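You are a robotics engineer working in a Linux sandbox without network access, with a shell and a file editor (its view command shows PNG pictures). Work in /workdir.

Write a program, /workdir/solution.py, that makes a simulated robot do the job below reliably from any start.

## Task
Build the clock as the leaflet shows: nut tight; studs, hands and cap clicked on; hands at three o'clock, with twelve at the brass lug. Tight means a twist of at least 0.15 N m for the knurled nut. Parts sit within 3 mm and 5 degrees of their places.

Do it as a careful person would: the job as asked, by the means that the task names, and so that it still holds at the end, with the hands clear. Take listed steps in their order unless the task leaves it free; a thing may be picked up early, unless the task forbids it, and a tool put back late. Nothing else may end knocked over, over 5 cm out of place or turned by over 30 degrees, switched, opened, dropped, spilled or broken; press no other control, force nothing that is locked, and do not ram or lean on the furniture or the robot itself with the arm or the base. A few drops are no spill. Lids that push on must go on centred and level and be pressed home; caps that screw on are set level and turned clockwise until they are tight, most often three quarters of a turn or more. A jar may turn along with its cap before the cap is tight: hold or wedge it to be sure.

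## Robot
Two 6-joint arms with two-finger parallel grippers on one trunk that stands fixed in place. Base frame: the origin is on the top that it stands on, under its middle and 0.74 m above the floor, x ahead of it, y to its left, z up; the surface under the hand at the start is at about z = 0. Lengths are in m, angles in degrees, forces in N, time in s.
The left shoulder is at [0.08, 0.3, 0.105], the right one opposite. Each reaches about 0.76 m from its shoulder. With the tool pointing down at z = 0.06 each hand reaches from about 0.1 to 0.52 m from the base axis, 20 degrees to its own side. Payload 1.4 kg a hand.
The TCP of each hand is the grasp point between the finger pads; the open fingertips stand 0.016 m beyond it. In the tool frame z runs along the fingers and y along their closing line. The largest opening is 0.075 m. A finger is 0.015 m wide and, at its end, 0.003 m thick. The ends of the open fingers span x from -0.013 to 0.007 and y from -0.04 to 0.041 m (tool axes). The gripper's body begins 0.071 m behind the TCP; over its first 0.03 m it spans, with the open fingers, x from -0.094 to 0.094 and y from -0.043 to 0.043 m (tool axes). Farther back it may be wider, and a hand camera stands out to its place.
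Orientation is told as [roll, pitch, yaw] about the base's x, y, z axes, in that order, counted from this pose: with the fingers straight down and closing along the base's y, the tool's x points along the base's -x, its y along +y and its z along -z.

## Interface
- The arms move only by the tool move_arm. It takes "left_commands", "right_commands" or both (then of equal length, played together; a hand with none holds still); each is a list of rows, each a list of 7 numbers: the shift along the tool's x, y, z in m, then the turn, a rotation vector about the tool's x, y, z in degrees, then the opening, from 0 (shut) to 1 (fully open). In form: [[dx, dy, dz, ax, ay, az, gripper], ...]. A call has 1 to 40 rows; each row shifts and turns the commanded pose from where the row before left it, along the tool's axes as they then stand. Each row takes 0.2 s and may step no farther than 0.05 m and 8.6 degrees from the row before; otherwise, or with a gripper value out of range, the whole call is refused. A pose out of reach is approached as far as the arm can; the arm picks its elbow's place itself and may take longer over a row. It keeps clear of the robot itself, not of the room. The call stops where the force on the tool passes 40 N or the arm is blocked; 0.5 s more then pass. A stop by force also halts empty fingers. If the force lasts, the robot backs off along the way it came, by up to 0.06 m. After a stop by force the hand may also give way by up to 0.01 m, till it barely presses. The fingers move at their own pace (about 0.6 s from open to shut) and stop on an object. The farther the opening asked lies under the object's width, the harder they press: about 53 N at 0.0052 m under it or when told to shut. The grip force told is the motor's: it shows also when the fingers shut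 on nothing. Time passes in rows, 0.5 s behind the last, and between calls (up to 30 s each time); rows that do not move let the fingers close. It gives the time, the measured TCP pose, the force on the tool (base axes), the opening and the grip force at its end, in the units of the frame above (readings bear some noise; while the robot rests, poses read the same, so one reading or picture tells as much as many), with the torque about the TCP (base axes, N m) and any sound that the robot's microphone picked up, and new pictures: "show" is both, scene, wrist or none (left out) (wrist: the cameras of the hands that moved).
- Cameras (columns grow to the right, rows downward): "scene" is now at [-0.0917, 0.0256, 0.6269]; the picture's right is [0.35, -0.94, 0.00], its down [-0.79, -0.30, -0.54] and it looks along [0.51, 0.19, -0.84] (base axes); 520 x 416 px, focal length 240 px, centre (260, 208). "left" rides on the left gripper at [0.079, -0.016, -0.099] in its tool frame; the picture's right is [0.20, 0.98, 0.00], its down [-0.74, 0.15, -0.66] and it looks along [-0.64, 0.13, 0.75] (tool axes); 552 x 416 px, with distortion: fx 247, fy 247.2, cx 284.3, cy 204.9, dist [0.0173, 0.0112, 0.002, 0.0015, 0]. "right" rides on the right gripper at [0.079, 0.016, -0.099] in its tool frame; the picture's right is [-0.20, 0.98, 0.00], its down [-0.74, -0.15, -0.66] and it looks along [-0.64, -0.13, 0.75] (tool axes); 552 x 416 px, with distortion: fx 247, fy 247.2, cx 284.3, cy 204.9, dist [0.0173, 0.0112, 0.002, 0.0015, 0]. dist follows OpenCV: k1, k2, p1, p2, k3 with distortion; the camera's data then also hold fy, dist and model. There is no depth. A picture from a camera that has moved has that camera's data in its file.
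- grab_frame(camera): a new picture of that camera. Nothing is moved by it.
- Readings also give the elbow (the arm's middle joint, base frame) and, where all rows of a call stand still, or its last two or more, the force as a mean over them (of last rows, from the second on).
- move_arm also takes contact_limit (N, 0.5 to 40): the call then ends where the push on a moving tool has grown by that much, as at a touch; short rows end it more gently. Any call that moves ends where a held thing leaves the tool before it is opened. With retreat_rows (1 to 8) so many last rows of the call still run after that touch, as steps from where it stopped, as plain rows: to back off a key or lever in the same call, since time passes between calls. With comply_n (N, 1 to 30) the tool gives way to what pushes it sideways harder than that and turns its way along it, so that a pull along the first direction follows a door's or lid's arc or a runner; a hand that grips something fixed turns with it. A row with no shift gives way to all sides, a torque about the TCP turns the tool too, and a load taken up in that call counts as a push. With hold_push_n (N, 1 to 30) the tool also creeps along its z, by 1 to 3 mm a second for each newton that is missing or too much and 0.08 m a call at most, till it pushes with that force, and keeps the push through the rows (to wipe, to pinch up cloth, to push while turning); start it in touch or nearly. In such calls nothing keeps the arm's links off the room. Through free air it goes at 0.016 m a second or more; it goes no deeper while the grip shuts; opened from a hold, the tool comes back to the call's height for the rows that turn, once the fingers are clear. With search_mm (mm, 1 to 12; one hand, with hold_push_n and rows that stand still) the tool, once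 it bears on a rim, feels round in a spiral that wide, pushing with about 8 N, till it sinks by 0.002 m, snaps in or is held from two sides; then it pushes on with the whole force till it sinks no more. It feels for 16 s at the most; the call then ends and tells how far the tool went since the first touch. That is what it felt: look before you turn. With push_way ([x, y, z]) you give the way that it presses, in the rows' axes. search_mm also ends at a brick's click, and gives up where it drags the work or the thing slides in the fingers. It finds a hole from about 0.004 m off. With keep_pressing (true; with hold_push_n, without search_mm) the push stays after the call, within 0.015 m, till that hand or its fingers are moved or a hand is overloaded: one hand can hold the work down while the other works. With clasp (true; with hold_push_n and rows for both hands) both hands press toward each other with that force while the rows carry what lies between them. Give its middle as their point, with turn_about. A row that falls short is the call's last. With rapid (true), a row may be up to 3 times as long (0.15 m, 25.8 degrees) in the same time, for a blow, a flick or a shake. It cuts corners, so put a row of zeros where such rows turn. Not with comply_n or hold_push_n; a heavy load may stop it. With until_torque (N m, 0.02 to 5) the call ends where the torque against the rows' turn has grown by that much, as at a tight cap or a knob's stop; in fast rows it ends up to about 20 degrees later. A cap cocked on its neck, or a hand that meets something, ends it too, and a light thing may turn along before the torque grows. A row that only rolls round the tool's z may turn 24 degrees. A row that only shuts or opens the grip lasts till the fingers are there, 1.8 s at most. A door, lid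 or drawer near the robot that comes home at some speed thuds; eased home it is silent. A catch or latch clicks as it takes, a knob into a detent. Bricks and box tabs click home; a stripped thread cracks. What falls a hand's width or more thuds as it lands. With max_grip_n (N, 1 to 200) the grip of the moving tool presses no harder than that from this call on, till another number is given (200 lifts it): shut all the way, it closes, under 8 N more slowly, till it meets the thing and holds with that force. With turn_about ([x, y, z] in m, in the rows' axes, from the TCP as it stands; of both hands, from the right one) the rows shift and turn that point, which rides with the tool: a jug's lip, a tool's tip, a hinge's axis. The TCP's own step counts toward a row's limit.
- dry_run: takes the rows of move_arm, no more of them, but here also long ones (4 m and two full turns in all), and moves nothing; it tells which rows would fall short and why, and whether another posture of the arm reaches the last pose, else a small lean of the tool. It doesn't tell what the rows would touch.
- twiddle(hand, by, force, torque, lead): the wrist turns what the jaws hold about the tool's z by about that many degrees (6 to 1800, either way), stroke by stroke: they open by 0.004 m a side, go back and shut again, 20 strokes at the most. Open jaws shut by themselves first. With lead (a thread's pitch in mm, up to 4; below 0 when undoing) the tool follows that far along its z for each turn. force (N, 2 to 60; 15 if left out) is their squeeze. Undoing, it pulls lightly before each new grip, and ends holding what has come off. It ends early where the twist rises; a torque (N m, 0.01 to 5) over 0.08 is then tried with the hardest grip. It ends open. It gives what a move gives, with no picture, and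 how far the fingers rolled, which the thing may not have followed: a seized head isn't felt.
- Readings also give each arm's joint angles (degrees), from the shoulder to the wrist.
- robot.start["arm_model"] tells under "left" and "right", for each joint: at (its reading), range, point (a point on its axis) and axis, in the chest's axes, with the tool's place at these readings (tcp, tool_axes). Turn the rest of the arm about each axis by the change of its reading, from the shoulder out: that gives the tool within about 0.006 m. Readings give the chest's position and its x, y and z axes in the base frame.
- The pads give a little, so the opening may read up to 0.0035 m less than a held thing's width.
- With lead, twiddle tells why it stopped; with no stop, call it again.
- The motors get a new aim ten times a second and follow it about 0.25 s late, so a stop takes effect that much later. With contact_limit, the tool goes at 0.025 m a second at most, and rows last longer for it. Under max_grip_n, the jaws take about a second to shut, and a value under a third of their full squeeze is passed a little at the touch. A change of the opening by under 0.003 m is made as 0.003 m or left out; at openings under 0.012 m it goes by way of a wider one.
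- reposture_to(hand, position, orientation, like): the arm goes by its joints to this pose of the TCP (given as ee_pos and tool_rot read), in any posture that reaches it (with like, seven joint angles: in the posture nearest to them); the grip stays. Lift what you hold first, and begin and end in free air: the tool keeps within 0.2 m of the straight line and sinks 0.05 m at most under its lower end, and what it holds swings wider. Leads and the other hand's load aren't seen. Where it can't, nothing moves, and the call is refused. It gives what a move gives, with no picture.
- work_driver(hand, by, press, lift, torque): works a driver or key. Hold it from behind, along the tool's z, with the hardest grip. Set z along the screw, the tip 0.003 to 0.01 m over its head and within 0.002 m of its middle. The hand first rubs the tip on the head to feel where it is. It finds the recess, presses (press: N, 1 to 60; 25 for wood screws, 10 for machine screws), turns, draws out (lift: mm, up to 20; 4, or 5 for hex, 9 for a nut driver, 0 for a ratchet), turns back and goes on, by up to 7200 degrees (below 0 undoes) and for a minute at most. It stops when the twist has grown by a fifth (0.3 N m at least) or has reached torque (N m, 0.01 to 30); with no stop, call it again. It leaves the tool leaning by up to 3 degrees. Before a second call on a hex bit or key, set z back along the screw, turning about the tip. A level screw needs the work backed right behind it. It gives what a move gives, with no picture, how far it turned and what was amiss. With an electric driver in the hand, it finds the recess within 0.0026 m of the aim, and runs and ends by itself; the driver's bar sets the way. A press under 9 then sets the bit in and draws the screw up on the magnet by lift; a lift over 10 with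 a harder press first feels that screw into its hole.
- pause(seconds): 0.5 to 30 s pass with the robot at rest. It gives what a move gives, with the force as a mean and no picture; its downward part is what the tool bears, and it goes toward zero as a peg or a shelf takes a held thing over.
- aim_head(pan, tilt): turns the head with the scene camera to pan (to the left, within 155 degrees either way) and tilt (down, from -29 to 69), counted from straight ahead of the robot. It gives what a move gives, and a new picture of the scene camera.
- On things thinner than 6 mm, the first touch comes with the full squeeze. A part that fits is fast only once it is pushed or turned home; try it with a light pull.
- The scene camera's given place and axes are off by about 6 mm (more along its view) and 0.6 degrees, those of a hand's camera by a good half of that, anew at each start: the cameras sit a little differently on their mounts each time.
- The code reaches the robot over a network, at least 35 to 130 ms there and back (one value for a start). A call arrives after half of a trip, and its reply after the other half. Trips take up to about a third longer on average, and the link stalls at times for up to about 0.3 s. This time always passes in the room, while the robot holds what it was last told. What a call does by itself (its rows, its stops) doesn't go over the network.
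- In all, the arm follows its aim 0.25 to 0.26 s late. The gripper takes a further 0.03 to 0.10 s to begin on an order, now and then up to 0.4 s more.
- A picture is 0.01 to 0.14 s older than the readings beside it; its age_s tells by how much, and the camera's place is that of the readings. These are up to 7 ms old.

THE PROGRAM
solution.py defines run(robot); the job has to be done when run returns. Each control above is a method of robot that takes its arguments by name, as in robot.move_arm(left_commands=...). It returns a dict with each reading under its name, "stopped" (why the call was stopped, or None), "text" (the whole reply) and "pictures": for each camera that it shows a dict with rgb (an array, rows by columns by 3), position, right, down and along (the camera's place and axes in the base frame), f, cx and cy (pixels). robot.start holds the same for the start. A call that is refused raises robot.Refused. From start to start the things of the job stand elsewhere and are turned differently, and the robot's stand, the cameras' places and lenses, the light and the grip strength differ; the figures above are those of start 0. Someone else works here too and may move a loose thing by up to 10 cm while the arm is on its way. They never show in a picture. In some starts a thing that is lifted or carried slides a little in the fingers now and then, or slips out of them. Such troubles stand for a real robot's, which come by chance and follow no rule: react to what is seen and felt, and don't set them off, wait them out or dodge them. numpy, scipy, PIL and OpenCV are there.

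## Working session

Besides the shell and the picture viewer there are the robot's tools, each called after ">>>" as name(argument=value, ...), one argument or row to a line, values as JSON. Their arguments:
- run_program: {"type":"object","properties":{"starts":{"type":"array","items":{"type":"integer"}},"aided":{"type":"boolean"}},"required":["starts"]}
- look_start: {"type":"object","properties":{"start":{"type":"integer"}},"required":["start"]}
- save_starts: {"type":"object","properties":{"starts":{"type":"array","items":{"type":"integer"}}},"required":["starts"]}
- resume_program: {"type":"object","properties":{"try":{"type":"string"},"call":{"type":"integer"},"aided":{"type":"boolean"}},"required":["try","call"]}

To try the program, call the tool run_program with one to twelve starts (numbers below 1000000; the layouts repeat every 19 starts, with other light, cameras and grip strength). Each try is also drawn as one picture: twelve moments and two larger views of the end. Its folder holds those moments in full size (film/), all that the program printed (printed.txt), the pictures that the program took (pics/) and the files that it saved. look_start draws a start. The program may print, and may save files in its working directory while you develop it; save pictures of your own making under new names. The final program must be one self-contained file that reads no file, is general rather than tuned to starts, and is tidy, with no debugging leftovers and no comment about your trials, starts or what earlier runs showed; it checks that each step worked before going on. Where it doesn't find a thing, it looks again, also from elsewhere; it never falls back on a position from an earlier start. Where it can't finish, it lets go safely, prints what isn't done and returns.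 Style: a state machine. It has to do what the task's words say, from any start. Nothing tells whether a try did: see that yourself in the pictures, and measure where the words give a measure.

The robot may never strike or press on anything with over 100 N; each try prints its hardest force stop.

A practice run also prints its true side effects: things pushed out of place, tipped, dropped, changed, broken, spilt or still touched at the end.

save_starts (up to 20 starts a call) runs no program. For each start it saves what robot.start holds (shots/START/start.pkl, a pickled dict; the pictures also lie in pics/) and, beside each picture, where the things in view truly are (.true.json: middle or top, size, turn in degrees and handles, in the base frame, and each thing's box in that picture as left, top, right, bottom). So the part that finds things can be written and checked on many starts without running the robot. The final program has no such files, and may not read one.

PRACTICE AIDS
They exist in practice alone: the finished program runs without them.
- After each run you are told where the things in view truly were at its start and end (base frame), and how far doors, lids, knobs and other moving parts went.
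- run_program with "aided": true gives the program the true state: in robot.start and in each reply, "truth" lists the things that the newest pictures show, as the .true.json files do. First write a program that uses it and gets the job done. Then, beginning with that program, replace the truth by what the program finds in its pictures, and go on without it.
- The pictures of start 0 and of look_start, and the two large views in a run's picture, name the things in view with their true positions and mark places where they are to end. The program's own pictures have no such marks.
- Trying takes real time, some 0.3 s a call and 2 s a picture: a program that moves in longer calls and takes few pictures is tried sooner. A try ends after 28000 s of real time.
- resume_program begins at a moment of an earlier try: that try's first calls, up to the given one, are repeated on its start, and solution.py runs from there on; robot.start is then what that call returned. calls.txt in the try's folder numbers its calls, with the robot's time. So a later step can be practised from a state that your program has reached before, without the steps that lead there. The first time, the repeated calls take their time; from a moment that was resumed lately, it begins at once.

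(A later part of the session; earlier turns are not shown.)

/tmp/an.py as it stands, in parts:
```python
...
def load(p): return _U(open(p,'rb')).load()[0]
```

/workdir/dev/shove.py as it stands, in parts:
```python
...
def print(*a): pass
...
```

>>> run_program(
  starts=[118,115,116,120,129],
  aided=true,
)

```text
start 118: the program ran to its end; ended at 307 s after 212 calls; force stops 0; side effects: none; picture: runs/056_start118/film.png
truly, at the start (base frame, m): clock movement middle [0.384, -0.111, 0.027], turned -22.0 degrees; poured clock face middle [0.326, 0.346, 0.034], turned -90.0 degrees; washer middle [0.261, -0.038, 0.018], turned -119.0 degrees; knurled nut middle [0.231, -0.091, 0.019], turned -119.0 degrees; hour stud middle [0.095, -0.09, 0.022], turned -119.0 degrees; hour hand middle [0.222, -0.025, 0.019], turned -119.0 degrees; minute hand middle [0.147, -0.078, 0.019], turned -29.0 degrees; drying puck middle [0.326, 0.346, 0.015], turned -110.0 degrees; clock case middle [0.357, 0.15, 0.021], turned -90.0 degrees; long frame rail middle [0.332, 0.505, 0.011], turned 0.0 degrees; clock leaflet middle [0.623, 0.175, 0.133], turned -74.0 degrees; short frame rail middle [0.332, 0.554, 0.011], turned 0.0 degrees; long frame rail middle [0.332, 0.603, 0.011], turned 0.0 degrees; peg board middle [0.18, -0.062, 0.01], turned -119.0 degrees; short frame rail middle [0.332, 0.652, 0.011], turned 0.0 degrees
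truly, at the end (base frame, m): clock movement middle [0.384, -0.111, 0.027], turned -22.0 degrees; poured clock face middle [0.326, 0.346, 0.034], turned -90.0 degrees; washer middle [0.261, -0.038, 0.018], turned -119.0 degrees; knurled nut middle [0.231, -0.091, 0.019], turned -119.0 degrees; hour hand middle [0.351, 0.14, 0.023], turned -28.0 degrees; minute hand middle [0.364, 0.136, 0.021], turned -118.0 degrees; long frame rail middle [0.332, 0.505, 0.011], turned 0.0 degrees; short frame rail middle [0.332, 0.554, 0.011], turned 0.0 degrees; long frame rail middle [0.332, 0.603, 0.011], turned 0.0 degrees; short frame rail middle [0.332, 0.652, 0.011], turned 0.0 degrees; peg board middle [0.18, -0.062, 0.01], turned -119.0 degrees; back board middle [0.332, 0.83, 0.016], turned -90.0 degrees; clock case middle [0.357, 0.15, 0.021], turned -90.0 degrees

start 115: the program ran to its end; ended at 291 s after 202 calls; force stops 0; side effects: none; picture: runs/056_start115/film.png
truly, at the start (base frame, m): clock movement middle [0.462, -0.032, 0.027], turned 131.0 degrees; poured clock face middle [0.325, 0.348, 0.034], turned -82.0 degrees; washer middle [0.358, 0.006, 0.018], turned -83.0 degrees; knurled nut middle [0.365, -0.054, 0.019], turned -83.0 degrees; hour hand middle [0.319, -0.006, 0.019], turned -83.0 degrees; minute hand middle [0.289, -0.093, 0.019], turned 7.0 degrees; centre cap middle [0.372, -0.113, 0.021], turned -83.0 degrees; drying puck middle [0.325, 0.348, 0.015], turned -102.0 degrees; clock case middle [0.357, 0.15, 0.021], turned -90.0 degrees; long frame rail middle [0.332, 0.505, 0.011], turned 0.0 degrees; peg board middle [0.307, -0.06, 0.01], turned -83.0 degrees; short frame rail middle [0.332, 0.554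, 0.011], turned 0.0 degrees; clock leaflet middle [0.676, 0.197, 0.133], turned -91.0 degrees; long frame rail middle [0.332, 0.603, 0.011], turned 0.0 degrees; short frame rail middle [0.332, 0.652, 0.011], turned 0.0 degrees
truly, at the end (base frame, m): clock movement middle [0.462, -0.032, 0.027], turned 131.0 degrees; poured clock face middle [0.325, 0.348, 0.034], turned -82.0 degrees; washer middle [0.358, 0.006, 0.018], turned -83.0 degrees; knurled nut middle [0.365, -0.054, 0.019], turned -83.0 degrees; hour stud middle [0.243, -0.046, 0.022], turned -83.0 degrees; hour stud middle [0.248, -0.089, 0.022], turned -83.0 degrees; hour stud middle [0.254, -0.133, 0.022], turned -83.0 degrees; hour hand middle [0.351, 0.141, 0.023], turned -28.0 degrees; minute hand middle [0.364, 0.136, 0.021], turned -118.0 degrees; centre cap middle [0.372, -0.113, 0.021], turned -83.0 degrees; long frame rail middle [0.332, 0.505, 0.011], turned 0.0 degrees; short frame rail middle [0.332, 0.554, 0.011], turned 0.0 degrees; long frame rail middle [0.332, 0.603, 0.011], turned 0.0 degrees; short frame rail middle [0.332, 0.652, 0.011], turned 0.0 degrees; peg board middle [0.307, -0.06, 0.01], turned -83.0 degrees; back board middle [0.332, 0.83, 0.016], turned -90.0 degrees

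start 116: the program ran to its end; ended at 309 s after 199 calls; force stops 0; side effects: none; picture: runs/056_start116/film.png
truly, at the start (base frame, m): clock movement middle [0.462, -0.09, 0.027], turned -168.0 degrees; poured clock face middle [0.338, 0.364, 0.034], turned -79.0 degrees; washer middle [0.311, 0.012, 0.018], turned -97.0 degrees; knurled nut middle [0.304, -0.048, 0.019], turned -97.0 degrees; hour stud middle [0.193, 0.033, 0.022], turned -97.0 degrees; hour stud middle [0.187, -0.011, 0.022], turned -97.0 degrees; hour stud middle [0.182, -0.055, 0.022], turned -97.0 degrees; hour stud middle [0.176, -0.098, 0.022], turned -97.0 degrees; hour hand middle [0.27, 0.01, 0.019], turned -97.0 degrees; minute hand middle [0.22, -0.068, 0.019], turned -7.0 degrees; drying puck middle [0.338, 0.364, 0.015], turned -99.0 degrees; clock case middle [0.357, 0.15, 0.021], turned -90.0 degrees; clock leaflet middle [0.621, 0.205, 0.133], turned -81.0 degrees; long frame rail middle [0.332, 0.505, 0.011], turned 0.0 degrees; short frame rail middle [0.332, 0.554, 0.011], turned 0.0 degrees; peg board middle [0.245, -0.04, 0.01], turned -97.0 degrees
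truly, at the end (base frame, m): clock movement middle [0.462, -0.09, 0.027], turned -168.0 degrees; poured clock face middle [0.338, 0.364, 0.034], turned -79.0 degrees; washer middle [0.311, 0.012, 0.018], turned -97.0 degrees; knurled nut middle [0.303, -0.048, 0.019], turned -97.0 degrees; hour stud middle [0.192, 0.033, 0.022], turned -97.0 degrees; hour stud middle [0.187, -0.011, 0.022], turned -97.0 degrees; hour stud middle [0.182, -0.055, 0.022], turned -97.0 degrees; hour stud middle [0.176, -0.098, 0.022], turned -97.0 degrees; hour hand middle [0.352, 0.141, 0.023], turned -30.0 degrees; minute hand middle [0.364, 0.135, 0.021], turned -120.0 degrees; centre cap middle [0.296, -0.107, 0.021], turned -97.0 degrees; long frame rail middle [0.332, 0.505, 0.011], turned 0.0 degrees; short frame rail middle [0.332, 0.554, 0.011], turned 0.0 degrees; long frame rail middle [0.332, 0.603, 0.011], turned 0.0 degrees; short frame rail middle [0.332, 0.652, 0.011], turned 0.0 degrees; peg board middle [0.245, -0.04, 0.01], turned -97.0 degrees

start 120: the program ran to its end; ended at 285 s after 199 calls; force stops 0; side effects: none; picture: runs/056_start120/film.png
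truly, at the start (base frame, m): clock movement middle [0.467, -0.094, 0.027], turned -7.0 degrees; poured clock face middle [0.386, 0.338, 0.034], turned -80.0 degrees; washer middle [0.274, -0.035, 0.018], turned -82.0 degrees; knurled nut middle [0.282, -0.095, 0.019], turned -82.0 degrees; hour stud middle [0.172, -0.176, 0.022], turned -82.0 degrees; hour hand middle [0.235, -0.047, 0.019], turned -82.0 degrees; minute hand middle [0.207, -0.135, 0.019], turned 8.0 degrees; drying puck middle [0.386, 0.338, 0.015], turned -100.0 degrees; clock case middle [0.357, 0.15, 0.021], turned -90.0 degrees; long frame rail middle [0.332, 0.505, 0.011], turned 0.0 degrees; short frame rail middle [0.332, 0.554, 0.011], turned 0.0 degrees; peg board middle [0.224, -0.102, 0.01], turned -82.0 degrees; clock leaflet middle [0.617, 0.073, 0.133], turned -90.0 degrees; long frame rail middle [0.332, 0.603, 0.011], turned 0.0 degrees; short frame rail middle [0.332, 0.652, 0.011], turned 0.0 degrees
truly, at the end (base frame, m): clock movement middle [0.467, -0.094, 0.027], turned -7.0 degrees; poured clock face middle [0.386, 0.338, 0.034], turned -80.0 degrees; washer middle [0.274, -0.035, 0.018], turned -82.0 degrees; knurled nut middle [0.282, -0.095, 0.019], turned -82.0 degrees; hour stud middle [0.154, -0.045, 0.022], turned -82.0 degrees; hour stud middle [0.16, -0.089, 0.022], turned -82.0 degrees; hour stud middle [0.166, -0.132, 0.022], turned -82.0 degrees; hour stud middle [0.172, -0.176, 0.022], turned -82.0 degrees; hour hand middle [0.245, 0.142, 0.008], turned -58.0 degrees; minute hand middle [0.364, 0.136, 0.021], turned -117.0 degrees; centre cap middle [0.29, -0.154, 0.021], turned -82.0 degrees; clock case middle [0.357, 0.15, 0.021], turned -90.0 degrees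; peg board middle [0.224, -0.102, 0.01], turned -82.0 degrees; long frame rail middle [0.332, 0.505, 0.011], turned 0.0 degrees; short frame rail middle [0.332, 0.554, 0.011], turned 0.0 degrees; clock leaflet middle [0.617, 0.073, 0.133], turned -90.0 degrees

start 129: the program ran to its end; ended at 289 s after 179 calls; force stops 0; side effects: none; picture: runs/056_start129/film.png
truly, at the start (base frame, m): clock movement middle [0.163, -0.226, 0.027], turned 16.0 degrees; poured clock face middle [0.283, 0.364, 0.034], turned -103.0 degrees; washer middle [0.329, -0.009, 0.018], turned -102.0 degrees; knurled nut middle [0.317, -0.068, 0.019], turned -102.0 degrees; hour hand middle [0.289, -0.008, 0.019], turned -102.0 degrees; minute hand middle [0.233, -0.081, 0.019], turned -12.0 degrees; clock case middle [0.307, 0.15, 0.021], turned -90.0 degrees; long frame rail middle [0.282, 0.505, 0.011], turned 0.0 degrees; clock leaflet middle [0.563, 0.092, 0.133], turned -81.0 degrees; short frame rail middle [0.282, 0.554, 0.011], turned 0.0 degrees; peg board middle [0.26, -0.056, 0.01], turned -102.0 degrees; long frame rail middle [0.282, 0.603, 0.011], turned 0.0 degrees; short frame rail middle [0.282, 0.652, 0.011], turned 0.0 degrees
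truly, at the end (base frame, m): clock movement middle [0.163, -0.226, 0.027], turned 16.0 degrees; poured clock face middle [0.283, 0.364, 0.034], turned -103.0 degrees; washer middle [0.329, -0.009, 0.018], turned -101.0 degrees; knurled nut middle [0.317, -0.068, 0.019], turned -101.0 degrees; hour stud middle [0.213, 0.021, 0.022], turned -101.0 degrees; hour hand middle [0.301, 0.139, 0.023], turned -34.0 degrees; minute hand middle [0.313, 0.133, 0.021], turned -122.0 degrees; centre cap middle [0.305, -0.126, 0.021], turned -101.0 degrees; long frame rail middle [0.282, 0.505, 0.011], turned 0.0 degrees; short frame rail middle [0.282, 0.554, 0.011], turned 0.0 degrees; long frame rail middle [0.282, 0.603, 0.011], turned 0.0 degrees; short frame rail middle [0.282, 0.652, 0.011], turned 0.0 degrees; peg board middle [0.26, -0.056, 0.01], turned -101.0 degrees; back board middle [0.282, 0.83, 0.016], turned -90.0 degrees; clock case middle [0.307, 0.15, 0.021], turned -90.0 degrees
```

```bash
cd /workdir && cp dev/final_051.py solution.py; for d in runs/056_start*; do echo $d; grep "SETBACK\|RESULT\|SHOVED\|Error\|by blade\|on peg" $d/log.txt | cut -c1-150; done
```

```text
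runs/056_start115
[54] SHOVED minute hand [195. 115.   0.] [ 0.  0. 57.] -> [149.8 204.5   0. ] [ 11.7 -25.6  54.3]
[57] SETBACK minute hand the minute hand is not where it lay
[67] by blade FORCED left -20 0 24 0
[109] RESULT minute hand tilt 2 setbacks 1 ['the minute hand is not where it lay']
[139] SHOVED hour hand [195. 115.   0.] [  0.    0.  -53.3] -> [112.3  74.3  -0. ] [  0.    0.  -53.3]
[141] SETBACK hour hand the hour hand is not where it lay
[149] by blade FORCED left -20 12 22 0
[196] RESULT hour hand tilt 3 setbacks 1 ['the hour hand is not where it lay']
runs/056_start116
[50] SHOVED minute hand [150. 130.   0.] [ 0.   0.  63.2] -> [155.3 211.2   0.3] [  8.5 -26.8  61.1]
[53] SETBACK minute hand the minute hand is not where it lay
[61] by blade FORCED left 20 0 46 180
[105] RESULT minute hand tilt 2 setbacks 1 ['the minute hand is not where it lay']
[141] SHOVED hour hand [150. 130.   0.] [  0.    0.  -62.6] -> [102.4  92.6   0. ] [ -0.   -0.  -62.6]
[143] SETBACK hour hand the hour hand is not where it lay
[151] by blade FORCED left -36 24 22 0
[193] RESULT hour hand tilt 4 setbacks 1 ['the hour hand is not where it lay']
runs/056_start118
[57] SHOVED minute hand [350.  15.   0.] [ 0.   0.  47.3] -> [403.1 -50.5   0. ] [-0.   0.  47.3]
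[60] SETBACK minute hand the minute hand is not where it lay
[68] by blade FORCED left 20 -12 24 0
[116] RESULT minute hand tilt 2 setbacks 1 ['the minute hand is not where it lay']
[148] SHOVED hour hand [350.  15.   0.] [  0.   0. -42.] -> [264.1  29.1   0. ] [ -0.   0. -42.]
[150] SETBACK hour hand the hour hand is not where it lay
[160] by blade FORCED left -36 24 22 0
[206] RESULT hour hand tilt 4 setbacks 1 ['the hour hand is not where it lay']
runs/056_start120
[53] SHOVED minute hand [220.  55.   0.] [ 0.   0.  65.7] -> [120.6  46.   -0. ] [  5.1 -19.4  64.8]
[56] SETBACK minute hand the minute hand is not where it lay
[64] by blade FORCED left 36 12 24 180
[105] RESULT minute hand tilt 2 setbacks 1 ['the minute hand is not where it lay']
[135] SHOVED hour hand [220.  55.   0.] [  0.   0. -58.] -> [234.9 152.6   0. ] [  0.   0. -58.]
[137] SETBACK hour hand the hour hand is not where it lay
[155] SETBACK hour hand the fingers did not close on the hour hand
[159] SETBACK hour hand the left hand cannot reach the place
[163] SETBACK hour hand the left hand cannot reach the place
[167] SETBACK hour hand the left hand cannot reach the place
[171] SETBACK hour hand the left hand cannot reach the place
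[175] SETBACK hour hand the left hand cannot reach the place
[179] SETBACK hour hand the left hand cannot reach the place
[183] SETBACK hour hand the left hand cannot reach the place
[187] SETBACK hour hand the left hand cannot reach the place
[191] SETBACK hour hand the left hand cannot reach the place
[195] SETBACK hour hand the left hand cannot reach the place
[195] RESULT hour hand FAILED ['the hour hand is not where it lay', 'the fingers did not close on the hour hand', 'the left hand cannot reach the plac
[198] SETBACK hour hand the left hand cannot reach the place
[199] SETBACK hour hand the left hand cannot reach the place
runs/056_start129
[52] SHOVED minute hand [140. 130.   0.] [ 0.   0.  49.5] -> [146.3 185.8   0.3] [ 10.5 -17.1  47.9]
[55] SETBACK minute hand the minute hand has been moved
[63] by blade FORCED left 20 12 24 180
[103] RESULT minute hand tilt 2 setbacks 1 ['the minute hand has been moved']
[136] SHOVED hour hand [140. 130.   0.] [  0.    0.  -63.3] -> [102.   53.9   0. ] [  0.    0.  -63.3]
[138] SETBACK hour hand the hour hand is not where it lay
[148] SETBACK hour hand the hour hand is not where it lay
[173] RESULT hour hand tilt 4 setbacks 2 ['the hour hand is not where it lay', 'the hour hand is not where it lay']
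```

```bash
cd /workdir && awk -F'[][]' '$2>=137 && $2<=168' runs/056_start120/log.txt | grep -v "settle\|touch" | cut -c1-300; tail -8 runs/056_start120/log.txt | cut -c1-300; python - <<'EOF'
import pickle
r=pickle.load(open('/workdir/runs/056_start120/rec.pkl','rb'))
print(r['start']['arm_model']['left']['range'])
for i,(n,kw,rep) in enumerate(r['calls'],1):
    if i in (144,146,147,150,155,156,157,158,159,160,162,163,167,199): print(i,n,len(kw.get('left_commands',[])),rep.get('left_joint angles'),rep.get('left_ee_pos'))
EOF
```

```text
[137] see hour hand 0.00 0 [ 0.   0.   0.  -0.  -3.5  0. ] T<[245. 142.   8.] -58.0 18 [-1. 17.]>
[137] SETBACK hour hand the hour hand is not where it lay
[137] ===== RECOVER hour hand t=229
[137] recover left tip [219.   54.5  37.3] F [0.3, -0.1, 0.8] T [-0.03, 0.03, 0.0] open 32.6 0.00
[138] TRUTH hour hand [([0.245, 0.142, 0.008], -58.0, 18, [-0.001, 0.017])]
[141] ===== SEARCH hour hand t=233
[141] travel left via 0 room 0.00 height 46.00
[143] spot hour hand [(0.8, 240.0, 150.0, 0.0), (0.65, 259.0, 121.0, 0.0)] T<[245. 142.   8.] -58.0 18 [-1. 17.]>
[143] travel left via 0 room 0.00 height 58.00
[145] spot hour hand [(0.82, 239.0, 152.0, 0.0)] T<[245. 142.   8.] -58.0 18 [-1. 17.]>
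[145] see hour hand 0.74 65 [ 0.31 -0.6   0.03 -0.1  -3.5   3.4 ] T<[245. 142.   8.] -58.0 18 [-1. 17.]>
[145] ===== EXAMINE hour hand t=238
[145] ===== PICK hour hand t=238
[145] travel left via 0 room 0.00 height 58.00
[147] see hour hand 0.56 58 [ 2.89 -0.79  0.19  0.01 -3.5  -0.37] T<[245. 142.   8.] -58.0 18 [-1. 17.]>
[150]   ground off 12.74
[151] see hour hand 0.55 63 [-21.85  -0.86  -1.37   0.04  -3.5   -1.23] T<[245. 142.   8.] -58.0 18 [-1. 17.]>
[154] see hour hand 0.52 50 [ 1.47  0.18  0.1   0.01 -3.5  -0.17] T<[245. 142.   8.] -58.0 18 [-1. 17.]>
[155] grip left tip [227.  166.2  15.2] F [-0.1, -0.2, -0.4] T [0.01, 0.03, 0.02] open 0.0 33.20
[155] SETBACK hour hand the fingers did not close on the hour hand
[155] ===== RECOVER hour hand t=250
[155] recover left tip [227.  166.2  15.2] F [-0.1, -0.2, -0.4] T [0.01, 0.03, 0.02] open 0.0 33.20
[156] TRUTH hour hand [([0.245, 0.142, 0.008], -58.0, 18, [-0.001, 0.017])]
[159]   ~ move_arm left hand out of reach, approached as far as the arm can: row 2 (row 2: the arm would meet the robot's body; short by 0.015 m and 0.0 degrees)
[159] SETBACK hour hand the left hand cannot reach the place
[159] ===== RECOVER hour hand t=253
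[159] recover left tip [226.7 166.7  25.6] F [0.6, -0.1, -0.3] T [-0.04, -0.03, -0.02] open 28.1 0.10
[160] TRUTH hour hand [([0.245, 0.142, 0.008], -58.0, 18, [-0.001, 0.017])]
[163]   ~ move_arm left hand out of reach, approached as far as the arm can: row 1 (row 1: the arm would meet the robot's body; short by 0.015 m and 0.0 degrees)
[163] SETBACK hour hand the left hand cannot reach the place
[163] ===== RECOVER hour hand t=256
[163] recover left tip [226.4 166.1  25.7] F [0.7, 0.6, -0.1] T [-0.01, 0.0, 0.0] open 40.0 0.10
[164] TRUTH hour hand [([0.245, 0.142, 0.008], -58.0, 18, [-0.001, 0.017])]
[167]   ~ move_arm left hand out of reach, approached as far as the arm can: row 1 (row 1: the arm would meet the robot's body; short by 0.014 m and 0.0 degrees)
[167] SETBACK hour hand the left hand cannot reach the place
[167] ===== RECOVER hour hand t=259
[167] recover left tip [227.4 165.7  27. ] F [0.7, -0.2, -1.4] T [-0.02, -0.03, -0.03] open 52.2 0.10
[168] TRUTH hour hand [([0.245, 0.142, 0.008], -58.0, 18, [-0.001, 0.017])]
[195] ===== GIVE_UP hour hand t=281
[195] RESULT hour hand FAILED ['the hour hand is not where it lay', 'the fingers did not close on the hour hand', 'the left hand cannot reach the place', 'the left hand cannot reach the place', 'the left hand cannot reach the place', 'the left hand cannot reach the place', 'the left hand cannot reac
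[198]   ~ move_arm left hand out of reach, approached as far as the arm can: row 1 (row 1: the arm would meet the robot's body; short by 0.014 m and 0.0 degrees)
[198] SETBACK hour hand the left hand cannot reach the place
[198] ===== FINISH hour hand t=284
[198] travel left via 0 room 0.00 height 58.00
[199]   ~ move_arm left hand out of reach, approached as far as the arm can: row 1 (row 1: the arm would meet the robot's body; short by 0.006 m and 0.0 degrees)
[199] SETBACK hour hand the left hand cannot reach the place
[[-148.0, 173.0], [-88.0, 118.0], [0.0, 0.0], [2.0, 175.0], [-88.0, 88.0], [2.0, 178.0], [-118.0, 118.0]]
144 move_arm 8 [38.3, 0.1, 0.0, 116.0, 64.9, 87.7, -0.2] [0.2277, 0.1593, 0.0758]
146 move_arm 12 [31.2, -28.5, 0.0, 146.4, 32.6, 74.4, -20.0] [0.2326, 0.1604, 0.0475]
147 grab_frame 0 None None
150 move_arm 1 [31.5, -26.1, 0.0, 150.8, 25.4, 74.6, -19.7] [0.2339, 0.1583, 0.0248]
155 move_arm 3 [28.1, -31.5, 0.0, 153.3, 29.5, 71.8, -24.5] [0.2211, 0.175, 0.0242]
156 grab_frame 0 None None
157 move_arm 1 [28.1, -31.5, 0.0, 153.3, 29.5, 71.8, -24.5] [0.2211, 0.175, 0.0242]
158 move_arm 3 [28.0, -31.5, 0.0, 153.3, 29.5, 71.8, -24.5] [0.2212, 0.1751, 0.0242]
159 move_arm 3 [28.1, -32.4, 0.0, 151.2, 32.6, 71.8, -24.5] [0.2208, 0.1755, 0.0346]
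160 grab_frame 0 None None
162 move_arm 3 [28.2, -32.4, 0.0, 151.2, 32.6, 71.8, -24.4] [0.2204, 0.175, 0.0346]
163 move_arm 3 [28.2, -32.4, 0.0, 151.2, 32.6, 71.8, -24.4] [0.2205, 0.175, 0.0347]
167 move_arm 3 [28.0, -32.3, 0.0, 150.8, 32.9, 71.7, -24.3] [0.2215, 0.1746, 0.036]
199 move_arm 30 [28.0, -32.1, 0.0, 149.8, 33.6, 70.9, -23.9] [0.2216, 0.1714, 0.0407]
```

```bash
cd /workdir && wc -l src/*.py && cmp solution.py dev/final_051.py && cat src/d_arm.py
```

```text
   108 src/a_geom.py
   216 src/b_vision.py
   165 src/c_models.py
    65 src/c_survey.py
   398 src/d_arm.py
   284 src/e_bench.py
   242 src/f_rig.py
   636 src/g_job.py
  2114 total

# ---------------------------------------------------------------- the arms and their calibration

POSE_UNITS = np.array([MM, MM, MM, DEG, DEG, DEG])
ROW_GRAIN = [0.1, 0.1, 0.1, 0.01, 0.01, 0.01] * POSE_UNITS  # the robot rounds its rows to this
FULL_OPENING, GENTLE_SQUEEZE, FULL_SQUEEZE = 0.075, 12, 200
ROLLS = np.array(sorted(range(-105, 106, 15), key=abs)) * DEG

Hull = namedtuple('Hull', 'hand forearm upper')


class Setback(Exception):
    """A step has not worked out; the message tells what was seen or felt."""


class OutOfReach(Setback):
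    """An arm has not gone all the way to a pose."""


def upright(tip, yaw, lean=0.0):
    """The tool pose with the fingertips at tip, the camera looking along yaw, the fingers leaning that way."""
    return frame(tip) @ turn(z=yaw) @ turn(y=-lean) @ frame(axes=TOOL_DOWN) @ shift(z=-FINGERTIP * MM)


def leaning(tool, yaw, lean):
    """A tool pose tipped about the fingertips, so that the fingers point more along yaw."""
    return frame(tip_of(tool)) @ turn(*(-lean * level(yaw + np.pi / 2))) @ frame(-tip_of(tool)) @ tool


def squared(grasp):
    """A grasp askew of a hand's blade, as it is once the closing fingers have turned the blade their way."""
    return frame(tip_of(grasp)) @ turn(z=-wrap(heading(grasp), np.pi)) @ frame(-tip_of(grasp)) @ grasp


def sideways(tip, yaw, dip, side):
    """The tool pose with one finger above the other, pointing along yaw and down by dip."""
    return upright(tip, yaw, np.pi / 2 - dip) @ turn(z=side * np.pi / 2)


def rim_pinch(face, yaw, dip, side, opening=32 * MM):
    """The tool pose with the fingers above and below the rim of the face, pointing at its middle."""
    radius, height = 69 * MM - opening / 2 * np.sin(dip), (4 - 8 * np.tan(dip)) * MM
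    return sideways(face[:3, 3] + height * UP - radius * level(yaw), yaw, dip, side)


def rim_raised(face, yaw, dip, side):
    """The same with the rim raised and the hand more level, so that the fingers lie flat on the tipped face."""
    raised = frame(0.002 * level(yaw) + 0.028 * UP) @ face
    return rim_pinch(raised, yaw, max(dip - 11 * DEG, 12 * DEG), side, 18 * MM)


def tip_of(tool):
    return carry(tool, (0, 0, FINGERTIP * MM))


class Arm:
    """One arm. Poses are true poses: `errors` holds what is known of how its readings are off
    (six joint offsets, a shift of the whole arm, and the shift and turn of its camera's mount)."""

    ERROR_SPREAD = np.r_[np.array([0.6, 0.7, 0.7, 3, 3, 3]) * DEG, [4 * MM] * 6, [0.4 * DEG] * 3]
    STIFFNESS = np.array([80, 80, 80, 10, 10, 10])
    WRIST = np.array([-44, 0, -166]) * MM
    HAND = np.array([(-12, 0, -25, 24), (-25, 0, -55, 34), (-30, 0, -85, 40), (-60, 0, -85, 40), (-44, 0, -130, 38),
                     (-44, 0, -170, 45), (30, 0, -110, 25), (80, 0, -105, 30)]) * MM

    def __init__(self, robot, side):
        self.robot, self.side, self.reply = robot, side, robot.start
        model, chest = robot.start['arm_model'][side], np.array(robot.start['chest position'])
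        self.real = [i for i, axis in enumerate(model['axis']) if norm(axis) > 0.5]
        self.first = np.radians(model['at'])[self.real]
        self.limits = np.radians(model['range'])[self.real]
        self.pivots = np.array(model['point'])[self.real] + chest
        self.axes = np.array([np.array(model['axis'][i]) / norm(model['axis'][i]) for i in self.real])
        self.first_tool = frame(np.array(model['tcp']) + chest, square_up(model['tool_axes']))
        self.mount = inverse(self.read_tool()) @ Picture(robot.start['pictures'][side]).pose
        self.errors = np.zeros(15)
        self.aim = self.read_tool()
        self.trim = np.zeros(6)
        self.grip = 1.0
        self.load = (0.0, np.zeros(3))
        self.clicked = False
        self.declined = []
        self.joints = self.first
        self._note(robot.start)

    # -- kinematics

    def _links(self, joints):
        axes, place = np.eye(3), np.zeros(3)
        pivots, directions = np.empty((6, 3)), np.empty((6, 3))
        for i in range(6):
            pivots[i], directions[i] = axes @ self.pivots[i] + place, axes @ self.axes[i]
            axes = axes @ rotation(self.axes[i] * (joints[i] - self.first[i]))
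            place = pivots[i] - axes @ self.pivots[i]
        return frame(place, axes) @ self.first_tool, pivots, directions

    def chain(self, joints):
        """The tool pose at these joint angles, and the Jacobian."""
        tool, pivots, directions = self._links(joints)
        return tool, np.vstack([np.cross(directions, tool[:3, 3] - pivots).T, directions.T])

    def hull(self, joints):
        """Balls (x, y, z, radius) that fill the hand with its wrist, the forearm and the upper arm."""
        offsets, moved = self._offsets(joints, self.errors)
        tool, pivots, _ = self._links(joints + offsets)
        hand = np.vstack([np.c_[carry(tool, self.HAND[:, :3]), self.HAND[:, 3]], (*pivots[4], 0.045)])
        links = [np.c_[np.linspace(pivots[i], pivots[i - 1], 6), [0.045] * 6] for i in (3, 2)]
        return Hull(*(balls + np.r_[moved, 0] for balls in (hand, *links)))

    def unchain(self, tool, joints):
        """Joint angles near the given ones that give this tool pose, or None."""
        for _ in range(25):
            now, jacobian = self.chain(joints)
            miss = np.r_[tool[:3, 3] - now[:3, 3], rotation_vector(tool @ now.T)]
            if np.abs(miss).max() < 2e-5:
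                return joints
            step = jacobian.T @ np.linalg.solve(jacobian @ jacobian.T + 1e-6 * np.eye(6), miss)
            joints = joints + step * min(1, 0.4 / np.abs(step).max())
        return None

    def _offsets(self, joints, errors):
        """Joint offsets, with the wrist's sag under the gripper's weight, and the arm's shift."""
        tool, jacobian = self.chain(joints)
        lever = -(jacobian[2] + np.cross(jacobian[3:].T, tool[:3, :3] @ (-0.044, 0, -0.1))[:, 2])
        sag = np.array([0, 0, 0, 0.1, 0.05, 0]) * lever
        drift = self.chain(self.first + errors[:6])[0][:3, 3] - self.first_tool[:3, 3]
        return errors[:6] + sag, errors[6:9] - drift

    def tool_at(self, joints, errors=None):
        offsets, moved = self._offsets(joints, self.errors if errors is None else errors)
        return frame(moved) @ self.chain(joints + offsets)[0]

    def camera_at(self, joints, errors):
        return self.tool_at(joints, errors) @ nudge(np.eye(4), errors[9:]) @ self.mount

    def solve(self, tool, seed=None):
        """The joint readings at which the tool truly has this pose, or None."""
        joints = self.joints if seed is None else seed
        for _ in range(2):
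            offsets, moved = self._offsets(joints, self.errors)
            joints = self.unchain(frame(-moved) @ tool, joints + offsets)
            if joints is None:
                return None
            joints = joints - offsets
        return joints

    def margin(self, joints):
        """How far the joints are from their nearest limit, both as they read and as they truly stand."""
        if joints is None:
            return -np.pi
        both = np.array([joints, joints + self.errors[:6]])
        return float(np.minimum(both - self.limits[:, 0], self.limits[:, 1] - both).min())

    def leeway(self, joints):
        """The same for planning: the elbow is to stay bent, since an arm stretched out sways."""
        return -np.pi if joints is None else min(self.margin(joints), joints[2] - 27 * DEG)

    def has_declined(self, tool):
        """Whether the robot, which keeps clear of its own body, has fallen short of a pose much like this one."""
        steps = (difference(tool, each) for each in self.declined)
        return any(norm(step[:3]) < 0.03 and norm(step[3:]) < 35 * DEG for step in steps)

    def bearing(self, point):
        return float(np.arctan2(point[1] - self.pivots[0, 1], point[0] - self.pivots[0, 0]))

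    def posture(self, tool):
        """The joint readings for a pose, with the elbow up."""
        bearing = self.bearing(carry(tool, self.WRIST))
        local = rotation((0, 0, -bearing)) @ tool[:3, :3]
        pitch, swerve = np.arctan2(local[0, 2], local[2, 2]) % (2 * np.pi), np.arcsin(np.clip(local[1, 2], -1, 1))
        roll = heading(rotation((swerve, 0, 0)) @ rotation((0, -pitch, 0)) @ local)
        mirror = np.sign(self.axes[0, 2])
        seed = np.array([mirror * bearing, 0.5, 1.6, pitch - 2.1, np.pi / 2 - mirror * swerve, mirror * roll])
        if abs(roll) > self.limits[5, 1] + 5 * DEG:
            return None
        return self.solve(tool, seed)

    def drawn_in(self, joints):
        """The posture with the same hand, lifted and close to the shoulder."""
        inward = joints.copy()
        inward[1:4] = 7 * DEG, 93 * DEG, joints[1:4].sum() - 100 * DEG
        return np.clip(inward, self.limits[:, 0] + 4 * DEG, self.limits[:, 1] - 4 * DEG)

    # -- readings

    def read_tool(self):
        angles = Rotation.from_euler('xyz', self.reply[self.side + '_tool_rot'], degrees=True)
        return frame(self.reply[self.side + '_ee_pos'], angles.as_matrix() @ TOOL_DOWN)

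    def _note(self, reply):
        self.reply = reply
        self.clicked |= any(sound in str(reply.get('heard')) for sound in ('snap', 'click'))
        rough = np.radians(reply[self.side + '_joint angles'])[self.real]
        exact = self.unchain(self.read_tool(), rough)
        self.joints = rough if exact is None else exact

    @property
    def tool(self):
        return self.tool_at(self.joints)

    def lowest(self, tool):
        """The height of the lowest point of the fingers at a pose."""
        return min(carry(tool, finger.corners)[:, 2].min() for finger in fingertips(self.opening))

    @property
    def opening(self):
        return self.reply[self.side + '_opening']

    @property
    def borne(self):
        """The upward force on the hand."""
        return self.reply[self.side + '_force'][2]

    @property
    def twist(self):
        """The torque on the hand about the upright."""
        return self.reply[self.side + '_ft_torque'][2]

    def look(self):
        picture = Picture(self.robot.grab_frame(camera=self.side)['pictures'][self.side])
        picture.joints, picture.opening = self.joints, self.opening
        return self.locate(picture)

    def locate(self, picture):
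        """Place a picture's camera, and the gripper before it, by what is now known of the arm's errors."""
        picture.pose, tool = self.camera_at(picture.joints, self.errors), self.tool_at(picture.joints)
        picture.cover = [carry(tool, piece) for piece in gripper_shape(picture.opening)]
        return picture

    # -- moving

    def _send(self, aims, rest=1, **options):
        """Send the arm through these poses of its readings. False where a torque asked for has ended it."""
        rows, last = [], self.aim
        for aim in aims:
            step = difference(last, aim)
            pieces = int(max(norm(step[:3]) / 0.045, norm(step[3:]) / (8.4 * DEG))) + 1
            rows += [nudge(last, step * piece / pieces) for piece in range(1, pieces + 1)]
            last = aim
        rows += [last] * rest
        for first in range(0, len(rows), 40):
            commands = []
            for row in rows[first:first + 40]:
                step = np.round(difference(self.aim, row) / ROW_GRAIN) * ROW_GRAIN
                commands.append([*map(float, step[:3]), *map(float, np.degrees(step[3:])), self.grip])
                self.aim = nudge(self.aim, step)
            self._note(self.robot.move_arm(**{self.side + '_commands': commands}, **options))
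            stopped = self.reply['stopped']
            if stopped or 'out of reach' in self.reply['text']:
                self.aim = self.read_tool()
                if not stopped:
                    self.declined.append(last)
                    raise OutOfReach('the %s hand cannot reach the place' % self.side)
                if 'torque grew' not in stopped:
                    raise Setback('the %s hand was %s' % (self.side, stopped.split(';')[0]))
                return False
        return True

    def _aim_for(self, joints, push=0.0):
        """What to command so that the soft joints come to these readings, bearing the load and pressing down."""
        tool, jacobian = self.chain(joints)
        wrench = sum(force * np.r_[UP, np.cross(tool[:3, :3] @ point, UP)]
                     for force, point in (self.load, (-push, (0, 0, FINGERTIP * MM))))
        return self.chain(joints + self.trim + jacobian.T @ wrench / self.STIFFNESS)[0]

    def glide(self, *tools, pace=0.02, push=0.0, **options):
        """Go straight from pose to pose, pace at most in a row; with push, pressing down by that force."""
        joints, aims = self.joints, [self.aim]
        for tool in tools:
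            joints = self.solve(tool, joints)
            if self.margin(joints) < 0:
                raise Setback('the %s hand cannot reach the place' % self.side)
            start, step = aims[-1], difference(aims[-1], self._aim_for(joints, push))
            count = int(max(norm(step[:3]) / pace, norm(step[3:]) / (8.3 * DEG))) + 1
            aims += [nudge(start, step * i / count) for i in range(1, count + 1)]
        return self._send(aims[1:], **options)

    def swing(self, *postures):
        """Go from posture to posture by way of the joints, and no lower than the straight lines between them."""
        aims, self.trim = [], np.zeros(6)
        for start, end in zip((self.joints, *postures), postures):
            ends = self.chain(start)[0], self.chain(end)[0]
            count = int(max(norm(difference(*ends)[:3]) / 0.022, np.abs(end - start).max() / (5.5 * DEG))) + 2
            for share in np.arange(1, count + 1) / count:
                share = share - 0.6 * np.sin(2 * np.pi * share) / (2 * np.pi)
                between = start + (end - start) * share
                tool = self.chain(between)[0]
                dip = ends[0][2, 3] * (1 - share) + ends[1][2, 3] * share - tool[2, 3]
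                raised = self.unchain(shift(z=max(0, dip)) @ tool, between)
                aims.append(self._aim_for(raised if self.margin(raised) > 2 * DEG else between))
        self._send(aims, rest=6 if postures[-1][2] < 40 * DEG else 1)

    def correct(self, tool, gain=0.5):
        """Allow from now on for how far the joints' friction has left the tool from this pose."""
        self.trim = np.clip(self.trim + gain * (self.solve(tool) - self.joints), -3 * DEG, 3 * DEG)

    def settle(self, tool, within=0.6 * MM):
        """Go to a pose close by, again and again until the fingertips are there."""
        for _ in range(6):
            self.glide(tool, pace=0.01, rest=0)
            miss = tip_of(self.tool) - tip_of(tool)
            log('   settle', (miss / MM).round(1))
            if max(norm(miss[:2]), 0.7 * abs(miss[2])) < within:
                return True
            self.correct(tool)
        return False

    def lower(self, tool, heights=(10, 4), within=0.6 * MM):
        """Come down to a pose in steps (mm above it), correcting on the way."""
        for height in heights:
            stop = shift(z=height * MM) @ tool
            self.glide(stop, pace=0.01, rest=0)
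            self.correct(stop)
        return self.settle(tool, within)

    def touch(self, tool, deepest):
        """Feel down from a pose in short steps until the hand stalls; tells whether something bears it."""
        heights = []
        for depth in np.arange(0, deepest, 2 * MM):
            self.glide(shift(z=-depth) @ tool, pace=0.003, rest=0)
            stalled = sum(height - self.tool[2, 3] < 0.7 * MM for height in heights)
            heights.append(self.tool[2, 3])
            log('   touch', depth / MM, (self.tool[2, 3] - tool[2, 3] + depth) / MM, self.reply[self.side + '_force'])
            if stalled and 2 * stalled + self.borne > 6.5:
                return True
        return False

    def rise(self, height):
        """Lift the hand straight up by this much, or as far as the arm reaches."""
        for part in np.arange(height, 0, -0.004):
            tool = shift(z=part) @ self.tool
            if self.margin(self.solve(tool)) > 1.5 * DEG:
                return self.glide(tool, rest=0)
        return False

    def set_grip(self, width, wait=True, squeeze=FULL_SQUEEZE):
        self.grip = float(np.clip(width / FULL_OPENING, 0, 1))
        if wait:
            self._send([], rest=3, max_grip_n=squeeze)

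    def holds(self, width):
        return self.grip == 0 and -3.6 * MM < self.opening - width < 1.2 * MM


class Calibration:
    """A Kalman filter over both arms' errors and the places of the things that stand still."""

    def __init__(self, arms):
        self.arms = {arm.side: (arm, slice(15 * i, 15 * i + 15)) for i, arm in enumerate(arms)}
        self.state = np.zeros(30)
        self.doubt = np.diag(np.tile(Arm.ERROR_SPREAD, 2) ** 2)
        self.marks = {}

    def add_mark(self, name, pose):
        """Start, or start again, to follow a thing that lies flat on the table."""
        if name not in self.marks:
            self.marks[name] = slice(len(self.state), len(self.state) + 3)
            self.state, self.doubt = np.pad(self.state, (0, 3)), np.pad(self.doubt, (0, 3))
        own = self.marks[name]
        self.state[own] = *pose[:2, 3], heading(pose)
        self.doubt[own], self.doubt[:, own] = 0, 0
        self.doubt[own, own] = np.diag([15 * MM, 15 * MM, 4 * DEG]) ** 2

    def loosen(self, name):
        """Allow for a thing having been nudged."""
        self.doubt[self.marks[name], self.marks[name]] += np.diag([2 * MM, 2 * MM, 1.5 * DEG]) ** 2

    def mark(self, name, state=None):
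        x, y, yaw = (self.state if state is None else state)[self.marks[name]]
        return shift(x, y) @ turn(z=yaw)

    def _update(self, misfit, noise):
        state = self.state
        for _ in range(2):
            now = misfit(state)
            rates = np.array([misfit(state + 1e-5 * unit) - now for unit in np.eye(len(state))]).T / 1e-5
            spread = rates @ self.doubt @ rates.T + noise
            gain = self.doubt @ rates.T @ np.linalg.inv(spread)
            surprise = now + rates @ (self.state - state)
            state = self.state - gain @ surprise
        if surprise @ np.linalg.solve(spread, surprise) > 60:
            return False
        self.state, self.doubt = state, self.doubt - gain @ spread @ gain.T
        for arm, own in self.arms.values():
            arm.errors = self.state[own].copy()
        return True

    def saw_mark(self, arm, name, picture, fit):
        own, seen = self.arms[arm.side][1], inverse(picture.pose) @ fit.pose
        noise = np.linalg.inv(fit.weight + np.eye(6)) + np.diag(([0.5, 0.5, 0.3, 0.15, 0.15, 0.2] * POSE_UNITS) ** 2)
        return self._update(lambda state: difference(self.mark(name, state),
                                                     arm.camera_at(picture.joints, state[own]) @ seen), noise)

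    def saw_fingers(self, arm, picture, fit):
        own, seen = self.arms[arm.side][1], inverse(picture.pose) @ fit.pose
        noise = 2 * np.linalg.inv(fit.weight[:3, :3] + np.eye(3)) + np.eye(3) * (0.15 * MM) ** 2
        return self._update(lambda state: (nudge(np.eye(4), state[own][9:]) @ arm.mount @ seen)[:3, 3], noise)
```

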